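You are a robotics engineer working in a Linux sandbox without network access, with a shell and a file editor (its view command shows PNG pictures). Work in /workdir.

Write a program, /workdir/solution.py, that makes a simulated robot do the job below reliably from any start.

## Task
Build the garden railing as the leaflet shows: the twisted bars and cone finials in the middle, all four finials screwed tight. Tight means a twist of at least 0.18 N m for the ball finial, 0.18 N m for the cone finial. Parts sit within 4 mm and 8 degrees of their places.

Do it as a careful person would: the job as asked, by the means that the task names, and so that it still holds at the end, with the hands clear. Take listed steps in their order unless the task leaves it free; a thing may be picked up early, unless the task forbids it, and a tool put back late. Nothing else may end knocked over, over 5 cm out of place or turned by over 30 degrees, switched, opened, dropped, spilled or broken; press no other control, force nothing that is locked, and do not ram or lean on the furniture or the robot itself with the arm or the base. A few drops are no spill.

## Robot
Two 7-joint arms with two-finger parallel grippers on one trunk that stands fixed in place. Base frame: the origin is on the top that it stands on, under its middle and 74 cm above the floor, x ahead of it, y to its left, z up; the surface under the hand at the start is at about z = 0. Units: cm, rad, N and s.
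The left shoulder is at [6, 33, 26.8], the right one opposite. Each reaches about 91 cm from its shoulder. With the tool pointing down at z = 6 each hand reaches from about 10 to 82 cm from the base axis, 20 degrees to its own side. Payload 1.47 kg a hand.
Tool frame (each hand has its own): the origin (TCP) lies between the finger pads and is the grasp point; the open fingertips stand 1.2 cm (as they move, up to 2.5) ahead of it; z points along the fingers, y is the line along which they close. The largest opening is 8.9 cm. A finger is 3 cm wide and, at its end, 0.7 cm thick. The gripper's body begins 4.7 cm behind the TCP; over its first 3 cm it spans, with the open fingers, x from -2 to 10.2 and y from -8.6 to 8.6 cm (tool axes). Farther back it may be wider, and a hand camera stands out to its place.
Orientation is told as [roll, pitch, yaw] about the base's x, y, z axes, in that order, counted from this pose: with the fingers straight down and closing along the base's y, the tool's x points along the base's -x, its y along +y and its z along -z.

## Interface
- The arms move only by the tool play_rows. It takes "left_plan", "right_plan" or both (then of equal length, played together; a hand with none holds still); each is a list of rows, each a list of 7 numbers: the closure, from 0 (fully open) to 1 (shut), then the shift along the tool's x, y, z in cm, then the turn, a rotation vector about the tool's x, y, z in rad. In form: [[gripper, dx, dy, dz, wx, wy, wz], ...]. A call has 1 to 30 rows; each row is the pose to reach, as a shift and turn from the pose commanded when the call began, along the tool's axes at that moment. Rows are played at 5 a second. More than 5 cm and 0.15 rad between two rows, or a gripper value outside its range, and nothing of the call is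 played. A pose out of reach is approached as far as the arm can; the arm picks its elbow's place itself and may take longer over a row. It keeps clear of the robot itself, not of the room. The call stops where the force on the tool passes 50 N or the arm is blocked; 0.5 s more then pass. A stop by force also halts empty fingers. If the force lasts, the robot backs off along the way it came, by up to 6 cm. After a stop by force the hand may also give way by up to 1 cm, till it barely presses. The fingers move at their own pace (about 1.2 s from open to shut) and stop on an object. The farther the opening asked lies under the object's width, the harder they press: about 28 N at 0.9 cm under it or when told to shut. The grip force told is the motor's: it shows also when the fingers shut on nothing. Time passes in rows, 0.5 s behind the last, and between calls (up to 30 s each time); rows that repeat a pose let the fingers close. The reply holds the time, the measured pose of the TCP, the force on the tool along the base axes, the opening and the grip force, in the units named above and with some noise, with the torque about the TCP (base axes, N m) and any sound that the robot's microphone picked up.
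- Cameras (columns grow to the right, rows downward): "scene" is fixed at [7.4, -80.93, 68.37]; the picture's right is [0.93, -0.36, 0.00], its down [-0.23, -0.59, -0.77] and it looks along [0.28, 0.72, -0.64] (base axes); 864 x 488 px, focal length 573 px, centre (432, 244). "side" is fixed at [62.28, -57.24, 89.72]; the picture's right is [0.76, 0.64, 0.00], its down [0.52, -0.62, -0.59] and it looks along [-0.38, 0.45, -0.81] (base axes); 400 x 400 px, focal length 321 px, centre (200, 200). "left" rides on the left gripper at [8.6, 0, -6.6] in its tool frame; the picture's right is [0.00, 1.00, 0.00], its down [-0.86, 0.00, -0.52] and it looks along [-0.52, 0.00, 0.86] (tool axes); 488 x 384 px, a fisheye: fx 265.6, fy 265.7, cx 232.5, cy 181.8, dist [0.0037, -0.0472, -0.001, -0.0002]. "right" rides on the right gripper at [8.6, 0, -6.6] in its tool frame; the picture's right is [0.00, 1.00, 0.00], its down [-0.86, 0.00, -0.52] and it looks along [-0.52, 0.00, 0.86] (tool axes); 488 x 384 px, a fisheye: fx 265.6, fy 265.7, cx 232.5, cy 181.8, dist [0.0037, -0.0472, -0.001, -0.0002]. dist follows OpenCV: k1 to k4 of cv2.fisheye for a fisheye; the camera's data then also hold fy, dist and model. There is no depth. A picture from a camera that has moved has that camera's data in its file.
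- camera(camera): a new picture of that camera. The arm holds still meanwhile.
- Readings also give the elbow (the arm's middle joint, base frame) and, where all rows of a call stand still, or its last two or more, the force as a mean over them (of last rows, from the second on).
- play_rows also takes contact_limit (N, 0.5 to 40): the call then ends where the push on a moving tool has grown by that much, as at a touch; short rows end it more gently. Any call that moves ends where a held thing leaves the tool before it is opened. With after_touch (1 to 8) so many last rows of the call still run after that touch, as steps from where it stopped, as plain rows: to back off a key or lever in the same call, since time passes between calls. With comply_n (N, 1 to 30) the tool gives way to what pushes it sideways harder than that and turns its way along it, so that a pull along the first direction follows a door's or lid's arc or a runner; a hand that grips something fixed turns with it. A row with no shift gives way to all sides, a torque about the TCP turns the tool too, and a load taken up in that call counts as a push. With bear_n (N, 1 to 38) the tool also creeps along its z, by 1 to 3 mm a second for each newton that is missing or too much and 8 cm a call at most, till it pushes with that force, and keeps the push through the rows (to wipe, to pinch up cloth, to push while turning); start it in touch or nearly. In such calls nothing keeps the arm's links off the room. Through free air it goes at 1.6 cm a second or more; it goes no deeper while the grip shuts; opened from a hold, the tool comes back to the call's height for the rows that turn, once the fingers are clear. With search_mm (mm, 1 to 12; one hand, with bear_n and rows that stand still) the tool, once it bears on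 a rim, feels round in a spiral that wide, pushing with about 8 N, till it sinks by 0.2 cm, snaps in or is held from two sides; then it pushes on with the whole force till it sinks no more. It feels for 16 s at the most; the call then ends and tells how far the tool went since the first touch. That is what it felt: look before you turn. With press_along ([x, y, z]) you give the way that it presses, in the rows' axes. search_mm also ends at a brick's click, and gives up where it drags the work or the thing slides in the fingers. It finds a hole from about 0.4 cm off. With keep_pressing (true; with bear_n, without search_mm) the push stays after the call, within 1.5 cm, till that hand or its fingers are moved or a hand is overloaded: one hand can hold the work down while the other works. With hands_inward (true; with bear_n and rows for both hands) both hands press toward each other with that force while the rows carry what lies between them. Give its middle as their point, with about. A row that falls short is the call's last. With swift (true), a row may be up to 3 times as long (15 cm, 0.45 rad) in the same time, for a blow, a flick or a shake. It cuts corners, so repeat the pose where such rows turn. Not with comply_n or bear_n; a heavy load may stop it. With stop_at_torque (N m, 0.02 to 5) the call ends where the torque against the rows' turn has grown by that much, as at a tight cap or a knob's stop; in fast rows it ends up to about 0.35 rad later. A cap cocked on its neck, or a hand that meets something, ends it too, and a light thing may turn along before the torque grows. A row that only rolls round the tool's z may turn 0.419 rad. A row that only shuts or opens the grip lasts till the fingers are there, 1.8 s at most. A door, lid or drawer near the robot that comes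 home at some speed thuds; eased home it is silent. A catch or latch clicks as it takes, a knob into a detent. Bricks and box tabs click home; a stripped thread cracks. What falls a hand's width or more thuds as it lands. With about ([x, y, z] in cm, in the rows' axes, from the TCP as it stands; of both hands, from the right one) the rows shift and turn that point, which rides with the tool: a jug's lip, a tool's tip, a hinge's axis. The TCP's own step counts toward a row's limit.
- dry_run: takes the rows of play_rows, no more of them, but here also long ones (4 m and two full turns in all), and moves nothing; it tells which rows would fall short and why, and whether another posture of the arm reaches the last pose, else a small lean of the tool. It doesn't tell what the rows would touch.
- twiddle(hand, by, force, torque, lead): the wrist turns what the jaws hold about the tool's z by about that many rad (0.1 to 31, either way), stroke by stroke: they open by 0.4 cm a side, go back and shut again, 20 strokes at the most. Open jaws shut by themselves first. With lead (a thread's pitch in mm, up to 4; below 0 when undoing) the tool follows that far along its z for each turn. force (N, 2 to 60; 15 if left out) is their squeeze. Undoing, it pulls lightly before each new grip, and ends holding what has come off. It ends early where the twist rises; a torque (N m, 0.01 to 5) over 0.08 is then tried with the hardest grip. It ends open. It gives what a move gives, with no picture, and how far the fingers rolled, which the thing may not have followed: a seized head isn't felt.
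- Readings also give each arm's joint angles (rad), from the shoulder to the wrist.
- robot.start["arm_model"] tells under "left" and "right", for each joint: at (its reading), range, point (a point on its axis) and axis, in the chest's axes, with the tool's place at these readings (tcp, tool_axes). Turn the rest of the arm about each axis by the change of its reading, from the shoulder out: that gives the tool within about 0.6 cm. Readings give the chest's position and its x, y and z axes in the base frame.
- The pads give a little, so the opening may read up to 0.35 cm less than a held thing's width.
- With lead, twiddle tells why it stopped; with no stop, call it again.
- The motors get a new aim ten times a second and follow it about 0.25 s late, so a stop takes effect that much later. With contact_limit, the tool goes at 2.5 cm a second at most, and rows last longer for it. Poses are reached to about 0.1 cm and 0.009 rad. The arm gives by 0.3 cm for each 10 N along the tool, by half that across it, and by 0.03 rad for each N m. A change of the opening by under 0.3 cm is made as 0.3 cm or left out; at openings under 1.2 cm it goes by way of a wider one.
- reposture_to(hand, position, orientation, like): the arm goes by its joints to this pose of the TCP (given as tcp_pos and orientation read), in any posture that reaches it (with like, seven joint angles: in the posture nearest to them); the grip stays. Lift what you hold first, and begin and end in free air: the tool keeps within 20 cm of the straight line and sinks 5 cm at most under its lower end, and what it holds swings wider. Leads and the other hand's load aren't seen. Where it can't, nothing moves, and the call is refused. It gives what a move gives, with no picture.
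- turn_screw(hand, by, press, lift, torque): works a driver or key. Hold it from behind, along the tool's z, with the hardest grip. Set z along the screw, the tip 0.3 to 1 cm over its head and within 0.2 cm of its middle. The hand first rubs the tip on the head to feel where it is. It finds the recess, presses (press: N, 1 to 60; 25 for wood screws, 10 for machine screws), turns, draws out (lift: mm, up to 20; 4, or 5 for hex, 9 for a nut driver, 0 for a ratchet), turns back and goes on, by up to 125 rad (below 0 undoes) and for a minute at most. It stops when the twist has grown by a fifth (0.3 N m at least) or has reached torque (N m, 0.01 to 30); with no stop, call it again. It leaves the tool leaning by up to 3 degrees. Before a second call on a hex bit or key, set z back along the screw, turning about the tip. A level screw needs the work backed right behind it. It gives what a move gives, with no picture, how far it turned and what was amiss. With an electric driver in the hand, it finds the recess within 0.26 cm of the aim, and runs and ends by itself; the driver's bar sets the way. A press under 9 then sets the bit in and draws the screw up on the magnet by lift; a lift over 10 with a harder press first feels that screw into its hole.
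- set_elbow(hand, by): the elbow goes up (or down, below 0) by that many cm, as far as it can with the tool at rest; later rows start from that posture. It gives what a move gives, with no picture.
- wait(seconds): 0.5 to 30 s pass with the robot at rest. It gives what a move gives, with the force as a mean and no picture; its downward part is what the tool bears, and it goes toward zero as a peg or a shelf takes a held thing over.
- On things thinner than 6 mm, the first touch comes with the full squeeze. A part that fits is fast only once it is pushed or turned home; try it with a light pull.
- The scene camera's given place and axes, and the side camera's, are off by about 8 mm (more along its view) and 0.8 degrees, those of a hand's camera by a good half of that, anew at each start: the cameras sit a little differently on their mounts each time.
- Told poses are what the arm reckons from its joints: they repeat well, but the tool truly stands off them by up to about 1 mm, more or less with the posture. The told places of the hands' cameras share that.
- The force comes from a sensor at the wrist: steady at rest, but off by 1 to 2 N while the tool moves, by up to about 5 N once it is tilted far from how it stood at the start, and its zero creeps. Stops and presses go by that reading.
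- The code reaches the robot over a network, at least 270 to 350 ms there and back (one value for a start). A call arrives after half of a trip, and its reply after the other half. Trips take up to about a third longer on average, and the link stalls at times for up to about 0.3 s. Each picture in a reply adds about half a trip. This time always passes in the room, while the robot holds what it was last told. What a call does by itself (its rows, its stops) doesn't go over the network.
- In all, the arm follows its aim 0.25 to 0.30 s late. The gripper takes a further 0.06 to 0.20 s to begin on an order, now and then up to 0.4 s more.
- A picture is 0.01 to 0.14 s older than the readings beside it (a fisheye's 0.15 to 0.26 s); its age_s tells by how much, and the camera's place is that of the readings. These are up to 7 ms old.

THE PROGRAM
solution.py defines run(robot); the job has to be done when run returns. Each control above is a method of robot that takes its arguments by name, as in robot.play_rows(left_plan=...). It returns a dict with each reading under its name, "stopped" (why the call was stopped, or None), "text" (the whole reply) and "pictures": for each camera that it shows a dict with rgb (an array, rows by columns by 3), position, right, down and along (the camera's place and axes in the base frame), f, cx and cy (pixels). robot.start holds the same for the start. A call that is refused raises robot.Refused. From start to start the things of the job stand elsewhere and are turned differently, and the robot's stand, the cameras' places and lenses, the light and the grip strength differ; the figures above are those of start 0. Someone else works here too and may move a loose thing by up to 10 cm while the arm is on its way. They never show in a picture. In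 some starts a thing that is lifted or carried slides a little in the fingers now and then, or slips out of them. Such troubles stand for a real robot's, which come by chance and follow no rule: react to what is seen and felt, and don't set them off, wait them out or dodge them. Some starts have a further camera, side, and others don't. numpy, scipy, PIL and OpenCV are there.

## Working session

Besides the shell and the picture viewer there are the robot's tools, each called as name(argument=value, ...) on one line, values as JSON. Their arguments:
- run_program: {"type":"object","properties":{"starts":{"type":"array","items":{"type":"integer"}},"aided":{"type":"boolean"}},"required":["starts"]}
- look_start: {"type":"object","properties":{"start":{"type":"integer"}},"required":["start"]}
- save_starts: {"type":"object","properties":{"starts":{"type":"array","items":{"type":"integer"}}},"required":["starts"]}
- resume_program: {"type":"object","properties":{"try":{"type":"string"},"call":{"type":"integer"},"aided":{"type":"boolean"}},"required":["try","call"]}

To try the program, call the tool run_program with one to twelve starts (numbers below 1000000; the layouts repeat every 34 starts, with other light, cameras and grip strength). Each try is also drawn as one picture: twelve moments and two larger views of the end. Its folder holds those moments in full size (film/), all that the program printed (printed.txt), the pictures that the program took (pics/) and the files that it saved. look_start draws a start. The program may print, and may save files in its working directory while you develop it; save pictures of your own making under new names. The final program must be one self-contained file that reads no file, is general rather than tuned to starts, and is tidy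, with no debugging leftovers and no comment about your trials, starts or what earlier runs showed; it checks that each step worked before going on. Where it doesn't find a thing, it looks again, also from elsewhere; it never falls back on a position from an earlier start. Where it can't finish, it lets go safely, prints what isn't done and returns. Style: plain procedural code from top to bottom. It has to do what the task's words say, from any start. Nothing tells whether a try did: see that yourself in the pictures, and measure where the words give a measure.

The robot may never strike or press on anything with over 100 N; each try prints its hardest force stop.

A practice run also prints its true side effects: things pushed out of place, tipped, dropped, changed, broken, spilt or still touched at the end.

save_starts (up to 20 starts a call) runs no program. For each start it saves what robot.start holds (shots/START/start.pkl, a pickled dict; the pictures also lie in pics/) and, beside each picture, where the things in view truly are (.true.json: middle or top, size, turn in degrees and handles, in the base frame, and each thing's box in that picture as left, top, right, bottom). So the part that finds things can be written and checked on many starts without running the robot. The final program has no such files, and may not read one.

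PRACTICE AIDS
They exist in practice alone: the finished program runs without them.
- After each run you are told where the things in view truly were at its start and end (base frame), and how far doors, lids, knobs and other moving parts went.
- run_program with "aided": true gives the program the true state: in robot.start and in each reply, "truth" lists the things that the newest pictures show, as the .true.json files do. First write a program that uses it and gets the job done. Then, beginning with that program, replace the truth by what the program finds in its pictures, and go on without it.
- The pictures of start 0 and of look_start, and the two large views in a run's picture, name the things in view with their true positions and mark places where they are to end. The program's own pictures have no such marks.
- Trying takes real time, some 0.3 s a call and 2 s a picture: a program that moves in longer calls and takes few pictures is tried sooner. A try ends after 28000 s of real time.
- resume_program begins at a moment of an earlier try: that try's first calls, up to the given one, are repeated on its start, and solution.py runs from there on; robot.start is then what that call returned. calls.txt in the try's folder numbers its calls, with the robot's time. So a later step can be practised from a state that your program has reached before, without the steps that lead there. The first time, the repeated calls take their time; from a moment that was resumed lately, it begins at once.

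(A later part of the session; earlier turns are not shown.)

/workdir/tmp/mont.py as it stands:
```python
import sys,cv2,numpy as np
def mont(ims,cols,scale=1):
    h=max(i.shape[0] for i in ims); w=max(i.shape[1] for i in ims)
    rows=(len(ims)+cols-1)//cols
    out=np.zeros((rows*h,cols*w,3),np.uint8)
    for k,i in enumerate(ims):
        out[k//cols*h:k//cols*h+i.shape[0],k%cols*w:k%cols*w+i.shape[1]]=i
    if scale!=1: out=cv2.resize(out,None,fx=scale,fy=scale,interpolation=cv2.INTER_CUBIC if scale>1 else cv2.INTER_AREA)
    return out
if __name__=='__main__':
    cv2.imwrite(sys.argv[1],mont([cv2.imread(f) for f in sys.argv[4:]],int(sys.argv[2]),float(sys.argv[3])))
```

```bash
cd /workdir; sed -n 340,665p dev/p5_steps.py; cat dev/e8.py
```

```text
    check_hold()
    return bool(touched)


def lift(hold, height):
    slide(hold["hand"], raised(S["aim"][hold["hand"]], height - held_height(hold)), step=1.0)
    check_hold()


def shift_to(hold, spot, height, step=0.1):
    """Shifts the held part till its foot is over the spot at this height. Returns whether it touched something before."""
    miss = np.r_[spot, height] - held_pose(hold)[:3, 3]
    touched = slide(hold["hand"], shifted(S["aim"][hold["hand"]], miss), step=step, contact_limit=3)
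    check_hold()
    return bool(touched)


def measure_held(hold, views):
    """Fits the part's pose in the fingers anew: how it has swung, and how it has slid unless that has been felt."""
    kind = hold["kind"]
    views = [without(view, drawn(S["things"])) for view in views]
    about, back = hold["held"] @ pose((0, 0, hold["height"])), pose((0, 0, -hold["height"]))

    def best(starts, depth, pitch):
        fits = []
        for slid, swung in starts:
            start = nudged(about, (0, 0, -slid, 0, swung, 0))
            x, quality = fit(lambda x: [(view, view["tool"] @ nudged(start, x) @ back) for view in views],
                             SHAPES["bar end" if kind in BARS else kind],
                             (*[0.1 if kind in BARS else 0.3] * 2, depth, 0.01, pitch, 0.01 if kind in RAILS else 1e-4))
            debug("held", kind, slid, swung, x, round(quality, 2))
            fits.append((quality - 0.01 * slid - 0.3 * abs(swung), x + (0, 0, -slid, 0, swung, 0), nudged(start, x) @ back))
        return max(fits, key=lambda entry: entry[0])

    if kind not in BARS:
        quality, x, held = best([(0, swung) for swung in (0, 0.15, -0.15)[:1 + 2 * (kind in RAILS)]], 0.3, 0.05)
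        if abs(x[2]) < 0.4 or hold.get("gauged"):
            quality, x, held = best([(0, x[4] * (kind in RAILS))], 1e-4, 0.05 if kind in RAILS or abs(x[4]) > 0.07 else 0.003)
    elif gap_now(hold["hand"]) < 1.0 and not hold.get("gauged"):
        quality, x, held = best([(slid, 0) for slid in (0, 1.5, 3, 4.5)], 1.0, 0.003)
    else:
        quality, x, held = best([(0, swung) for swung in (0, 0.05, -0.05, 0.12, -0.12, 0.2, -0.2)], 1e-4, 0.05)
    if quality > 0.25:
        hold["held"] = held


def measure_seat(hold, views, x):
    """Fits the railing anew, and returns the frame of the foot as it is best taken for this seat."""
    kind = hold["kind"]
    views = [without(view, [(SHAPES[kind], view["tool"] @ hold["held"])]) for view in views]
    if not find_railing(views):
        raise Astray("the railing is not where it was")
    if kind in BARS:
        return fit_pose([without(view, drawn(besides(S["foot"]))) for view in views], SHAPES["foot"], foot(),
                        (0.2, 0.2, 0, 0, 0, 0.02), (3, 2, 2))[0]
    if kind in FINIALS:
        top = joined([(SHAPES[thing["kind"]], thing["seat"]) for thing in built() if thing["kind"] not in BARS])
        found, quality = fit_pose(views, top, foot(), (0.15, 0.15, 0, 0, 0, 0.01), (3, 2, 2))
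        debug("top", (inverse(foot()) @ found)[:2, 3], round(quality, 2))
        return found
    shifts = []
    for place in (-4, 4) if kind in RAILS else (x,):
        pin = foot() @ pose((place, 0, SOCKET_FLOOR))
        found, quality = fit_pose(views, SHAPES["pin"], pin, (0.15, 0.15, 0, 0, 0, 0), (4, 3, 2, 2))
        debug("pin", (inverse(pin) @ found)[:2, 3], round(quality, 2))
        shifts += [found[:3, 3] - pin[:3, 3]] * (quality > 0.4)
    return shifted(foot(), np.mean(shifts, 0)) if shifts else foot()


def sight(hold, x, spin):
    """Looks at the held part and its seat from two sides. Returns the seat."""
    hand, kind, views = hold["hand"], hold["kind"], []
    for spot in sightings(foot() @ flat_pose(x, 0, hover_z(kind), spin) @ inverse(hold["held"])):
        if slide(hand, spot, contact_limit=6):
            lift(hold, held_height(hold) + 2)
        pause()
        views.append(look(hand))
    check_hold()
    measure_held(hold, views)
    return measure_seat(hold, views, x) @ flat_pose(x, 0, SEAT_Z[kind], spin)


def come_over(hold, seat, entry):
    """Brings the held part's foot down to just over the rim of a seat. Returns whether it touched something before."""
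    hand = hold["hand"]
    slide(hand, raised(seat, max(held_height(hold), entry + 1.3) - seat[2, 3]) @ inverse(hold["held"]))
    for height, step in ((entry + 0.9, 0.2), (entry + 0.3, 0.1)):
        if shift_to(hold, seat[:2, 3], height, step):
            return True
    debug("over", (inverse(seat) @ held_pose(hold))[:2, 3])
    return False


def gauge(hold, seat):
    """Touches the rim of the seat with the part, a little off its middle, to learn how low the part is in the fingers."""
    hand, entry = hold["hand"], entry_z(hold["kind"])
    across = S["aim"][hand][:3, 1]
    aside = across * np.copysign(0.9 if hold["kind"] in BARS else 0.6, across @ (foot() - seat)[:3, 3])
    if come_over(hold, shifted(seat, aside), entry):
        lift(hold, held_height(hold) + 0.5)
    if lower(hold, min(held_height(hold) - 1.0, entry - 0.6), 0.06, 2):
        slid = held_height(hold) - entry
        debug("gauge", round(slid, 2), reading(hand, "contact_force"))
        hold.update(held=shifted(hold["held"], -slid * tool_now(hand)[2, :3]), gauged=True)
    lift(hold, hover_z(hold["kind"]))


def press(hold, rolls=(0, 0, 0), **how):
    """Bears down on the held part while it is turned about its axis by these angles."""
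    hand, part = hold["hand"], S["aim"][hold["hand"]] @ hold["held"]
    play(hand, [part @ flat_pose(0, 0, 0, roll) @ inverse(hold["held"]) for roll in rolls],
         bear_n=5, press_along=[float(v) for v in -S["aim"][hand][2, :3]], **how)
    say(f"press {held_height(hold):.2f}", hand)
    check_hold()


def hop_in(hold, seat, entry):
    """Sets a bar's end lightly on one spot after another, the likeliest first, till it goes into the hole."""
    spots = np.stack(np.meshgrid(*[np.linspace(-0.4, 0.4, 33)] * 2), -1)
    chance = sum(weight * np.exp(-0.5 * (spots ** 2).sum(2) / spread ** 2) for weight, spread in ((1, 0.07), (0.06, 0.16)))
    for _ in range(8):
        if entry - 0.45 < held_height(hold) < entry - 0.1:
            lower(hold, entry - 0.8, limit=5)
        if held_height(hold) < entry - 0.45:
            return
        chance[abs(spots - (inverse(seat) @ held_pose(hold))[:2, 3]).max(2) < 0.06] *= 0.1
        aim = spots[np.unravel_index(cv2.blur(chance, (5, 5)).argmax(), chance.shape)]
        chance[abs(spots - aim).max(2) < 0.06] *= 0.6
        lift(hold, entry + 0.8)
        shift_to(hold, apply(seat, (*aim, 0))[:2], entry + 0.3)
        lower(hold, entry - 0.8)
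        debug("hop", aim, (inverse(seat) @ held_pose(hold))[:2, 3], round(held_height(hold) - entry, 2))


def enter(hold, seat, entry):
    """Lowers the held part over the rim of its seat, feeling for the way in if need be. Returns whether it went in."""
    kind = hold["kind"]
    inside = entry - (0.11 if kind in FINIALS else 0.45)
    early = come_over(hold, seat, entry)
    tr(kind, seat[:3, 3])
    if not early:
        lower(hold, entry - 0.8, 0.06 if kind in FINIALS else 0.08)
    say(f"in {held_height(hold) - entry:.2f}", hold["hand"])
    if early or held_height(hold) > entry + 0.3:
        hold["gauged"] = False
        return False
    if kind in BARS:
        hop_in(hold, seat, entry)
    elif held_height(hold) > inside:
        press(hold, search_mm=3)
    return held_height(hold) < inside


def push_home(hold):
    """Lowers a part that has entered its seat as far as it goes. Returns whether that is all the way."""
    kind = hold["kind"]
    wiggle = np.array([1, 0, -1, 0, 1, 0, -1, 0]) * (0.01 if kind in RAILS else 0.1)
    for help_it in ({"search_mm": 2}, {"rolls": wiggle}, None):
        lower(hold, SEAT_Z[kind] - 0.4, 0.2, 5)
        say(f"down {held_height(hold) - SEAT_Z[kind]:.2f}", hold["hand"])
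        if held_height(hold) < SEAT_Z[kind] + 0.35:
            return True
        if help_it:
            press(hold, **help_it)
    return False


def screw(hold):
    """Turns a finial that sits on its pin until it twice resists the full twist. Returns whether it did."""
    hand, kind, stops = hold["hand"], hold["kind"], 0
    axis, yaw = held_pose(hold)[:2, 3], heading(-tool_now(hand)[:2, 0])
    height = TURNING_TIPS[kind] + tip_ahead(hold["width"])
    label("screw")
    for _ in range(16):
        reply = keep(S["robot"].twiddle(hand=hand, by=6.2, force=15, torque=TWIST, lead=0.1))
        S["aim"][hand], S["closure"][hand], S["hold"] = tool_now(hand), 1 - gap_now(hand) / OPEN, None
        say("twiddle", hand)
        look(hand)
        tr(kind, np.r_[axis, 21])
        if reply["stopped"] and "torque asked" not in reply["stopped"]:
            return False
        stops = stops + 1 if reply["stopped"] else 0
        if stops == 2:
            return True
        slide(hand, tool_pose((*axis, height + 0.3), yaw), step=0.2, contact_limit=6)
        slide(hand, raised(S["aim"][hand], height + 0.08 * stops - tool_now(hand)[2, 3]), step=0.1, contact_limit=6)
    return False


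def inspect(kind, x):
    """Looks at a seat from the side. Returns the pose of the part that is there, or None."""
    model, best = SHAPES[kind], (None, 0.36)
    if kind in BARS:
        model = dict(model, points=np.maximum(model["points"], (-1, -1, 9)))
    label("check " + kind)
    yaws = sorted(heading(foot()[:3, 1]) + np.array([0, 0.5, -0.5, np.pi, np.pi + 0.5, np.pi - 0.5]),
                  key=lambda yaw: abs(wrap(yaw - heading(-S["aim"][S["busy"]][:2, 0]))))
    for first in (0, 3):
        for view in view_of(apply(foot(), (x, 0, 18)), (22, 27, 33), np.roll(yaws, first), (-0.3, 0)):
            best = max([best, *seat_fits(view, kind, model, x)], key=lambda entry: entry[1])
        tr(kind, apply(foot(), (x, 0, SEAT_Z[kind])))
        if best[0] is not None:
            break
    return best[0]


def seat_fits(view, kind, model, x):
    """Poses and merits of a part that is in its seat, or stuck above it."""
    fit_railing([without(view, [(SHAPES[kind], foot() @ pose((x, 0, SEAT_Z[kind])))])], foot())
    fits = []
    for rise in (0, 0.7, 1.4, 2.1, 2.8, 3.5):
        frame, quality = fit_pose([view], model, foot() @ pose((x, 0, SEAT_Z[kind] + rise)),
                                  (0.05, 0.05, 0.3, 0, 0.02 * (kind in RAILS), 0), (4, 3, 2, 2))
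        fits.append((frame, quality - 0.1 * (rise > 0)))
    debug("check", kind, [(round(frame[2, 3] - SEAT_Z[kind], 2), round(quality, 2)) for frame, quality in fits])
    return fits


def put(hold, x):
    """Carries the held part to its seat, fixes it there and lets go. Returns whether it felt right."""
    hand, kind = hold["hand"], hold["kind"]
    label("put " + kind)
    option = carry(hold, seatings(kind, hold["held"], x))
    for attempt in range(5):
        before = foot()
        seat = sight(hold, x, option["spin"])
        if apart(before, foot())[0] > 1.5:
            option = carry(hold, seatings(kind, hold["held"], x))
            continue
        if not hold.get("gauged") and (attempt or kind in BARS + FINIALS):
            gauge(hold, seat)
            seat = sight(hold, x, option["spin"])
        seat = seat @ flat_pose(0, 0, 0, (0, 0, 0.1, -0.1, 0)[attempt] * (kind in BARS))
        if enter(hold, seat, entry_z(kind)):
            break
        lift(hold, hover_z(kind))
    else:
        blame(option)
        raise Astray(f"the {NAMES[kind]} does not go in")
    fixed = screw(hold) if kind in FINIALS else push_home(hold)
    release(hold, 1.6)
    hold["thing"]["pose"] = seat
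    slide(hand, raised(S["aim"][hand], PIN_TOP + 9.5 - S["aim"][hand][2, 3]))
    return fixed


def confirm(thing, x, fixed):
    """Checks a part that was put in its seat, and counts it as built if it is right. Returns whether it is."""
    kind = thing["kind"]
    found = inspect(kind, x)
    if found is None:
        print(f"The {NAMES[kind]} does not show in its seat; looking for it on the table.")
        survey(kind)
        if not missing(kind):
            return False
        if not fixed:
            raise Stuck(f"a {NAMES[kind]} is lost")
        found = foot() @ pose((x, 0, SEAT_Z[kind]))
        S["things"].append(thing)
    thing["pose"] = found
    if abs(found[2, 3] - SEAT_Z[kind]) < (0.6 if fixed else 0.3) and (fixed or kind not in FINIALS):
        thing["seat"] = flat_pose(x, 0, SEAT_Z[kind], 0)
        move_foot(foot())
    elif kind in FINIALS:
        raise Stuck(f"the {NAMES[kind]} does not get tight")
    return "seat" in thing


# ---------------------------------------------------------------- the job

def build_in(kind, x):
    """Does one step of the leaflet, looking the table over again whenever something has gone astray."""
    stale = False
    for _ in range(20):
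        try:
            if stale or not loose(kind):
                survey(kind)
                stale = False
            if not loose(kind):
                raise Stuck(f"no loose {NAMES[kind]} is found")
            thing, plan = plan_step(kind, x)
            debug("PLAN", kind, x, plan["hand"], round(plan["score"], 1), plan["cost"], "places" in plan, thing["pose"][:3, 3])
            hold = take(thing, plan)
            if hold and "places" in hold:
                set_down(hold)
            elif hold and confirm(thing, x, put(hold, x)):
                return
        except Astray as trouble:
            print(f"{trouble}; looking again")
            debug("ASTRAY", trouble)
            dev_count()
            give_back()
            stale = True
    raise Stuck(f"the {NAMES[kind]} cannot be fitted")


def get_bearings():
    for _ in range(3):
        try:
            return first_survey()
        except Astray as trouble:
            print(f"{trouble}; looking again")
    raise Stuck("the foot rail is not found")


def run(robot):
    robot = Spy(robot)
    S.clear()
    S.update(robot=robot, reply=robot.start, arm={}, things=[], room=[], failed=[], hold=None, busy="left", dice=np.random.default_rng(0),
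             mount={hand: np.zeros(6) for hand in HANDS}, parked=dict.fromkeys(HANDS, False), closure=dict.fromkeys(HANDS, 0.0))
    S["aim"] = {hand: tool_now(hand) for hand in HANDS}
    load_arms(robot.start)
    todo = list(STEPS)
    try:
        get_bearings()
        while todo:
            build_in(*todo[0])
            del todo[0]
        print("The railing is built and all four finials are tight.")
    except Stuck as trouble:
        give_back()
        print(f"Stopped: {trouble}. Not done: {', '.join(NAMES[kind] for kind, _ in todo)}.")
    finally:
        dev_save()
    for hand in (S["busy"], other(S["busy"])):
        park(hand)


# ---- experiment: drop parts on their way and record where they end
import os
_swing = swing
def swing(hand, joints):
    u = DEV.get("drop")
    if u is None or not S["hold"] or S["hold"]["hand"] != hand:
        return _swing(hand, joints)
    DEV["drop"] = None
    start = joints_now(hand)
    if u > 0:
        _swing(hand, start + (joints - start) * u)
    ahead = chain(hand, (start + (joints - start) * min(u + 0.1, 1.05))[None])[2][0]
    way = ahead[:3, 3] - S["aim"][hand][:3, 3]
    way = way / max(norm(way), 1e-6) * (3.5 if 0 < u < 0.85 else 0.01)
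    rows = rows_for(hand, [shifted(S["aim"][hand], way * k) for k in (1, 2, 3)])
    for k, row in enumerate(rows):
        if k: row[0] = 1 - (S["hold"]["width"] + 1.0) / OPEN
    debug("DROP", S["hold"]["kind"], round(u, 2), tool_now(hand)[:3, 3])
    keep(S["robot"].play_rows(**{f"{hand}_plan": rows})); S["aim"][hand] = tool_now(hand)
    pause(1); set_gap(hand, 0)
    return False
def arm_drop():
    DEV["drop"] = float(np.clip(DEV["rng"].uniform(-0.15, 1.1), 0, 1))
_build_in = build_in
def build_in(kind, x):
    n = int(os.getcwd().split("start")[-1]) if "start" in os.getcwd() else int(abs(S["robot"].start["left_tcp_pos"][0]) * 100)
    DEV.setdefault("rng", np.random.default_rng(n))
    variant = n % 3
    if variant == 2 and kind in PROFILES: return
    if kind in BARS and variant != 2 or kind == "straight" and variant == 1:
        return _build_in(kind, x)
    for _ in range(3):
        try:
            thing, plan = plan_step(kind, x)
            hold = take(thing, plan)
            if hold:
                arm_drop()
                carry(hold, settings(hold["held"], hold["places"]) if "places" in hold else seatings(kind, hold["held"], x))
                DEV["drop"] = None; release(hold); break
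        except (Astray, Stuck) as e:
            debug("ASTRAY", e); break
    else: return
    DEV["drop"] = None; S["hold"] = None
    if not loose(kind): return
    DEV.setdefault("cases", []).append({"kind": kind, "x": x, "first": len(DEV["pics"]), "things": pickle.loads(pickle.dumps(S["things"]))})
    S["things"] = [t for t in S["things"] if t["pose"] is not None]
    overview()
    DEV["cases"][-1]["last"] = len(DEV["pics"]); S["cases"] = DEV["cases"]
```

```bash
cd /workdir; cat tmp/env.py tmp/f3.py tmp/cases.py
```

```text
import sys,pickle
sys.path.insert(0,'/workdir/tmp')
src=''.join(open(f'/workdir/dev/{n}').read() for n in open('/workdir/dev/parts.txt').read().split())
exec(src)
from mont import mont
def load(run):
    d=pickle.load(open(f'/workdir/runs/{run}/data.pkl' if not run.endswith('pkl') else run,'rb')); S.clear(); S.update(d['S'])
    import glob
    files=[f for f in sorted(glob.glob(f'/workdir/runs/{run}/pics/*.png'),key=lambda f:int(f.split('/')[-1].split('_')[0])) if not f.split('/')[-1].startswith('000')]
    for p,f in zip(d['pics'],files): p['file']=f
    return d
def rgb_of(p): return p['rgb'] if 'rgb' in p else cv2.imread(p['file'])[:,:,::-1].copy()
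def view_of(p):
    v=dict(p,rgb=rgb_of(p)); v['image']=cv2.GaussianBlur(np.float32(v['rgb']),(0,0),.6); v['free']=np.ones(v['image'].shape[:2],np.uint8)
    if v['hand']: remount(v)
    return v
def overlay(v,items,box=None,sc=3,g=.7):
    x0,y0,x1,y1=box or (0,0,v['rgb'].shape[1],v['rgb'].shape[0])
    im=np.uint8(255*(v['rgb'][y0:y1,x0:x1,::-1]/255.)**g); im=cv2.resize(im,None,fx=sc,fy=sc,interpolation=cv2.INTER_CUBIC)
    for it in items:
        if isinstance(it,np.ndarray): px=project(v,it)
        else:
            m=outline(v,apply(it[1],it[0]['points']),it[0])
            if not m: continue
            px=m[3]
        for p in px:
            q=((p-(x0,y0)+.5)*sc-.5)
            if abs(q).max()<1e4: cv2.circle(im,(int(q[0]*16),int(q[1]*16)),16,(0,255,0),-1,cv2.LINE_AA,4)
    return im
def save(ims,cols): cv2.imwrite('/workdir/tmp/a.png',mont(ims,cols,1))
def truths(d):
    allt={}
    for T in [d['start'].get('truth',[])]+[p['truth'] or [] for p in d['pics']]:
        for t in T: allt[t['name'],tuple(np.round(np.array(t['centre'])/2)) if t['name'] not in ('foot rail','railing leaflet','bar block','rail rest') else 0]=t
    out=[]
    for t in allt.values():
        if not any(u['name']==t['name'] and norm(np.array(u['centre'])-t['centre'])<1 for u in out): out.append(t)
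    return out
SURVEY=[136,137,138,139,140,141,142,144,145,153,157,158]
KIND={'foot rail':'foot','plain bar':'plain','twisted bar':'twisted','copper knuckle':'knuckle','straight rail':'straight','scrolled rail':'scrolled','ball finial':'ball','cone finial':'cone','bar block':'block','rail rest':'rest','railing leaflet':'leaflet'}
HALF={'foot':2.3,'plain':9.5,'twisted':9.5,'knuckle':1.5,'straight':.4,'scrolled':1.6,'ball':1.95,'cone':2.75,'block':2,'rest':.6,'leaflet':13.3}
LOG=[]
def debug(*a): LOG.append(a)
def offline_survey(run):
    d=load(run); S.update(things=[],edges=(100,-90,75),failed=[],busy='left',parked=dict.fromkeys(HANDS,True),mount={h:np.zeros(6) for h in HANDS})
    views=[view_of(p) for p in d['pics'][:8] if p['label']=='over']
    frame, score = match(charter([unblocked(view) for view in views]), TEMPLATES["leaflet"], outside([]), 2 * np.pi, 120)
    S["things"].append({"kind": "leaflet", "pose": frame}); chart = charter([unblocked(view) for view in views]); S["edges"] = table_edges(chart)
    S["foot"] = {"kind": "foot", "pose": match(chart, TEMPLATES["foot"], outside([]))[0]}; S["things"].append(S["foot"])
    calibrate(views); take_stock(views); S["room"] = fence(*S["edges"]); return d,views
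exec(open('/workdir/tmp/cases.py').read().split("if __name__")[0])
import copy
sel=sys.argv[1].split(',')
for run,n,d,c,T,new,prev in all_cases():
    if not any(run.endswith(s.split(':')[0]) and (':' not in s or int(s.split(':')[1])==n) for s in sel): continue
    S['dice']=np.random.default_rng(0); S['things']=[t for t in copy.deepcopy(c['things']) if t['pose'] is not None]; S['foot']=of_kind('foot')[0]
    S['block']=(of_kind('block') or [S['block']])[0]
    for t in prev:   # earlier drops: known from truth only roughly -> let the finder find them too
        pass
    views=[view_of(p) for p in d['pics'][c['first']:c['last']]]
    before=len(S['things']); LOG.clear(); t0=time.time()
    kinds=[k for k in (RAILS,BARS,('knuckle',),FINIALS) if c['kind'] in k][0]
    vs=[unblocked(v) for v in views]
    if kinds==BARS: find_standing_bars(vs)
    vs=[over_table(v) for v in vs]
    if kinds==BARS or kinds==RAILS:
        for k in (RAILS,BARS): find_parts(k,vs,())
    else: find_parts(kinds,vs,())
    out=[]
    for t in S['things'][before:]:
        if t['kind'] not in kinds: continue
        mid=apply(t['pose'],(0,0,HALF[t['kind']])); u=min([u for u in T if KIND[u['name']] in kinds],key=lambda u:norm(mid-u['centre']))
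        e=mid-u['centre']; tl=np.degrees(lean(t['pose'])); dt=abs(tl-u['tilt'])
        if t['kind'] in('knuckle','straight'): dt=min(dt,abs(180-tl-u['tilt']))
        bad=norm(e)>.7 or dt>15 or KIND[u['name']]!=t['kind']
        out.append(f"{'BAD ' if bad else ''}{t['kind'][:3]}{'/'+u['name'][:3] if KIND[u['name']]!=t['kind'] else ''} e{norm(e[:2]):.1f},{e[2]:.1f} t{tl:.0f}/{u['tilt']}")
    print(run[-3:],n,c['kind'][:3],'|',' ; '.join(out),'| miss',sum(map(missing,kinds)),[round(float(l[2]),2) for l in LOG if l[0]=='found'],round(time.time()-t0),flush=True)
    if len(sys.argv)>2:
        for l in LOG: print('   ',*l)
        ims=[overlay(v,drawn(S['things'][before:]),None,1.2,.7) for v in views]; save(ims,4)
exec(open('/workdir/tmp/env.py').read())
import glob
def all_cases(pat='017'):
    for run in sorted(x.split('/')[-2] for x in glob.glob(f'/workdir/runs/{pat}_*/data.pkl')):
        d=load(run); prev=[]
        for n,c in enumerate(d['S'].get('cases',[])):
            if 'last' not in c: continue
            T=[]
            for p in d['pics'][c['first']:c['last']]:
                for t in p['truth'] or []:
                    if not any(u['name']==t['name'] and norm(np.array(u['centre'])-t['centre'])<1 for u in T): T.append(t)
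            known=[middle_of(t['kind'],t['pose']) for t in c['things'] if t['pose'] is not None and t['kind']==c['kind']]
            new=[t for t in T if KIND[t['name']]==c['kind'] and all(norm(np.array(t['centre'])-k)>2.2 for k in known) and all(norm(np.array(t['centre'])-u['centre'])>1 for u in prev if u['name']==t['name'])]
            yield run,n,d,c,T,new,list(prev)
            prev+=new
if __name__=='__main__' and len(sys.argv)>1 and sys.argv[1]=='list':
  last=None
  for run,n,d,c,T,new,prev in all_cases():
    F=[t for t in c['things'] if t['kind']=='foot'][0]['pose']
    if run!=last: print('\n'+run[-3:],end=': '); last=run
    print(f"{n}{c['kind'][:3]}",' '.join(f"{apply(inverse(F),t['centre']).round(0)[:2].astype(int)}z{t['centre'][2]}t{t['tilt']}".replace(' ',',') for t in new) or 'UNSEEN',end='; ')
```

View /workdir/start0/pics/000_scene.png

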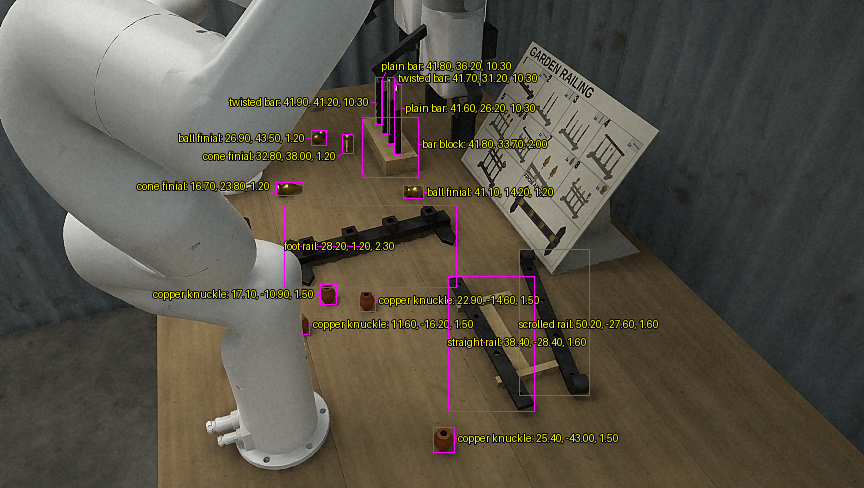

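```bash
cd /workdir; cp -r dev dev_017; grep -h " block " runs/01[67]*/log.txt | awk '{print $4,$5}' | tr '\n' ';'; echo; grep -h "ASTRAY\|Stopped" runs/016*/log.txt runs/016*/printed.txt | cut -c1-150; cat dev/parts.txt; cat tmp/plan_all.py; cat tmp/lint.py | head -30
```

```text
1.61 0.61;1.65 0.77;1.65 0.74;1.57 0.8;1.57 0.78;1.64 0.65;1.67 0.7;1.69 0.64;1.68 0.83;1.68 0.8;1.68 0.79;1.7 0.74;1.59 0.8;1.63 0.82;1.76 0.8;1.75 0.74;1.75 0.74;1.61 0.81;1.52 0.62;1.59 0.65;1.54 0.88;1.53 0.86;1.54 0.88;1.54 0.86;1.69 0.81;1.57 0.69;1.68 0.83;1.57 0.78;1.65 0.71;1.62 0.64;1.68 0.81;1.63 0.86;1.53 0.84;1.49 0.85;1.61 0.88;1.43 0.91;1.3 0.91;1.74 0.75;1.7 0.62;1.73 0.76;1.66 0.8;1.66 0.8;1.65 0.79;1.62 0.82;1.62 0.76;1.65 0.72;1.59 0.66;1.7 0.75;1.73 0.78;1.81 0.76;1.55 0.77;1.55 0.79;1.59 0.83;1.66 0.71;1.68 0.7;1.71 0.74;1.65 0.85;1.67 0.74;1.7 0.72;1.72 0.79;1.67 0.76;1.72 0.79;1.72 0.71;1.67 0.71;1.71 0.7;1.66 0.68;1.65 0.73;1.74 0.72;1.74 0.78;1.74 0.74;1.65 0.8;1.68 0.83;1.73 0.65;1.67 0.71;1.7 0.57;
[812 p81] ASTRAY the railing is not where it was
[916 p93] ASTRAY the part has left the fingers
[996 p81] ASTRAY the part has left the fingers
[1088 p91] ASTRAY the part has left the fingers
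[1176 p101] ASTRAY the part has left the fingers
[1455 p119] ASTRAY the part has left the fingers
[747 p73] ASTRAY the scrolled rail is not where it was
[814 p84] ASTRAY the scrolled rail is not where it was
[903 p96] ASTRAY the part has left the fingers
[1171 p70] ASTRAY the part has left the fingers
[1422 p102] ASTRAY the knuckle is not where it was
[1523 p116] ASTRAY the knuckle is not where it was
[1624 p130] ASTRAY the knuckle is not where it was
[236 p29] ASTRAY the part has left the fingers
[780 p44] ASTRAY the plain bar does not go in
[1178 p56] ASTRAY the plain bar does not go in
[1833 p77] ASTRAY the plain bar does not go in
[605 p63] ASTRAY the knuckle is not where it was
[1590 p128] ASTRAY the ball finial has left the fingers
[1706 p140] ASTRAY the part has left the fingers
Stopped: neither hand can bring a scrolled rail to its place. Not done: scrolled rail, cone finial, cone finial, ball finial, ball finial.
Stopped: dev limit. Not done: knuckle, knuckle, scrolled rail, cone finial, cone finial, ball finial, ball finial.
Stopped: neither hand can bring a scrolled rail to its place. Not done: scrolled rail, cone finial, cone finial, ball finial, ball finial.
Stopped: dev limit. Not done: knuckle, knuckle, knuckle, scrolled rail, cone finial, cone finial, ball finial, ball finial.
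Stopped: neither hand can bring a twisted bar to its place. Not done: twisted bar, plain bar, plain bar, straight rail, knuckle, knuckle, knuckle, knu
Stopped: the ball finial does not get tight. Not done: ball finial, ball finial.
Stopped: neither hand can bring a plain bar to its place. Not done: plain bar, straight rail, knuckle, knuckle, knuckle, knuckle, scrolled rail, cone 
p1_shapes.py p2_motion.py p3_vision.py hooks.py p4_find.py p5_steps.py
exec(open('/workdir/tmp/env.py').read())
T=pickle.load(open('/workdir/data/truth2.pkl','rb')); S0=pickle.load(open('/workdir/data/S_012_start136.pkl','rb'))
if sys.argv[1]=='noflip': del STANCES[5:]
def true_pose(t):
    k=KIND[t['name']]; y=np.radians(t['yaw']); R=turn((0,0,y))@turn((np.radians(t['tilt']),0,0))
    if k in PROFILES: R=R@turn((0,0,np.pi/2))
    if k=='scrolled' and t['tilt']<10: R=turn((0,0,y))
    if k=='leaflet':
        R=turn((0,0,y)); R=R if R[:2,1]@np.array(t['centre'][:2])>0 else turn((0,0,y+np.pi))
    return pose(np.array(t['centre'])-R[:,2]*HALF[k],R)
def setup(s):
    S.clear(); S.update(S0,failed=[],dice=np.random.default_rng(0),parked=dict.fromkeys(HANDS,True),busy='left',closure=dict.fromkeys(HANDS,0.))
    S['things']=[{'kind':KIND[t['name']],'pose':true_pose(t)} for t in T[s] if t['name'] not in('rail rest','bar block')]
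    for t in loose(*PROFILES):
        if not lying(t['pose']): t['pose'][2,3]=0
    bars=np.array([t['pose'][:3,3] for t in loose(*BARS)]); far=max(bars,key=lambda b:norm(b-bars.mean(0)))
    S['things'].append({'kind':'block','pose':flat_pose(*bars.mean(0)[:2],0,heading(far-bars.mean(0)))})
    r=of_kind('straight')[0]; S['things'].append({'kind':'rest','pose':flat_pose(*r['pose'][:2,3],0,heading(r['pose'][:3,0]))})
    S['foot']=of_kind('foot')[0]; P=np.array([t['centre'] for t in T[s]])
    S['edges']=(max(75,P[:,0].max()+12),min(P[:,1].min()-18,-70) if s!=17 else -49,max(P[:,1].max()+12,56) if s!=17 else 41); S['room']=fence(*S['edges'])
if __name__=='__main__' and len(sys.argv)>2:
  for s in eval(sys.argv[2]):
    setup(s); out=[]; t0=time.time()
    for kind,x in STEPS:
        o=''
        try:
            for _ in range(4):
                thing,plan=plan_step(kind,x); tk=plan['takes'][0]; o+=f"{plan['hand'][0]}{'%.1f'%tk['room']*bool(tk['room']<.8)}{'t'*int(plan['cost'])}{'F'*bool(tk['flip'])}{'(%.0f)'%plan['score']*bool(plan['score']<3)}"
                if 'places' not in plan: break
                opt=roomy(choose(plan['hand'],settings(plan['takes'][0]['held'],plan['places']),plan['width']+1,skip=[thing],alone=True))[0]
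                fr=opt['frame']; thing['pose']=flat_pose(*fr[:2, 3], 0, heading(fr[:3, 0])) if kind in RAILS else fr; o+='>' if lean(fr)>.2 else '^'
        except Stuck as e: thing=loose(kind)[0]; o+='NONE'+str(thing['pose'][:2,3].round())
        out.append(o+' |'*((kind,x) in [STEPS[k] for k in (3,4,8,9,11)])); thing['seat']=flat_pose(x,0,SEAT_Z[kind],0); move_foot(foot())
    print(s,' '.join(out),round(time.time()-t0),flush=True)
import ast,builtins,sys
src=open('/workdir/solution.py').read(); t=ast.parse(src)
top=set(dir(builtins))
for n in t.body:
    for m in ([n] if isinstance(n,(ast.FunctionDef,ast.ClassDef)) else []): top.add(m.name)
    if isinstance(n,(ast.Import,ast.ImportFrom)): top|={a.asname or a.name for a in n.names}
    if isinstance(n,ast.Assign): top|={x.id for tg in n.targets for x in ast.walk(tg) if isinstance(x,ast.Name)}
used=set()
for n in t.body:
    if isinstance(n,ast.FunctionDef):
        loc={a.arg for x in ast.walk(n) if isinstance(x,ast.arguments) for a in x.args+x.kwonlyargs+[y for y in (x.vararg,x.kwarg) if y]}|{x.id for x in ast.walk(n) if isinstance(x,ast.Name) and isinstance(x.ctx,ast.Store)}|{x.name for x in ast.walk(n) if isinstance(x,(ast.FunctionDef,ast.ExceptHandler)) and x.name}
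        for x in ast.walk(n):
            if isinstance(x,ast.Name) and isinstance(x.ctx,ast.Load) and x.id not in loc|top: print('undefined',n.name,x.id)
        sh=(loc-{n.name})&{m.name for m in t.body if isinstance(m,ast.FunctionDef)}
        for name in sh:
            if any(isinstance(c,ast.Call) and isinstance(c.func,ast.Name) and c.func.id==name for c in ast.walk(n)): print('SHADOW+CALL',n.name,name)
            elif '-v' in sys.argv: print('shadow',n.name,name)
used={x.id for x in ast.walk(t) if isinstance(x,ast.Name) and isinstance(x.ctx,ast.Load)}
print('unused',sorted(top-set(dir(builtins))-used-{'run'}), 'longest',max(map(len,src.split('\n'))),'lines',src.count('\n'))
```

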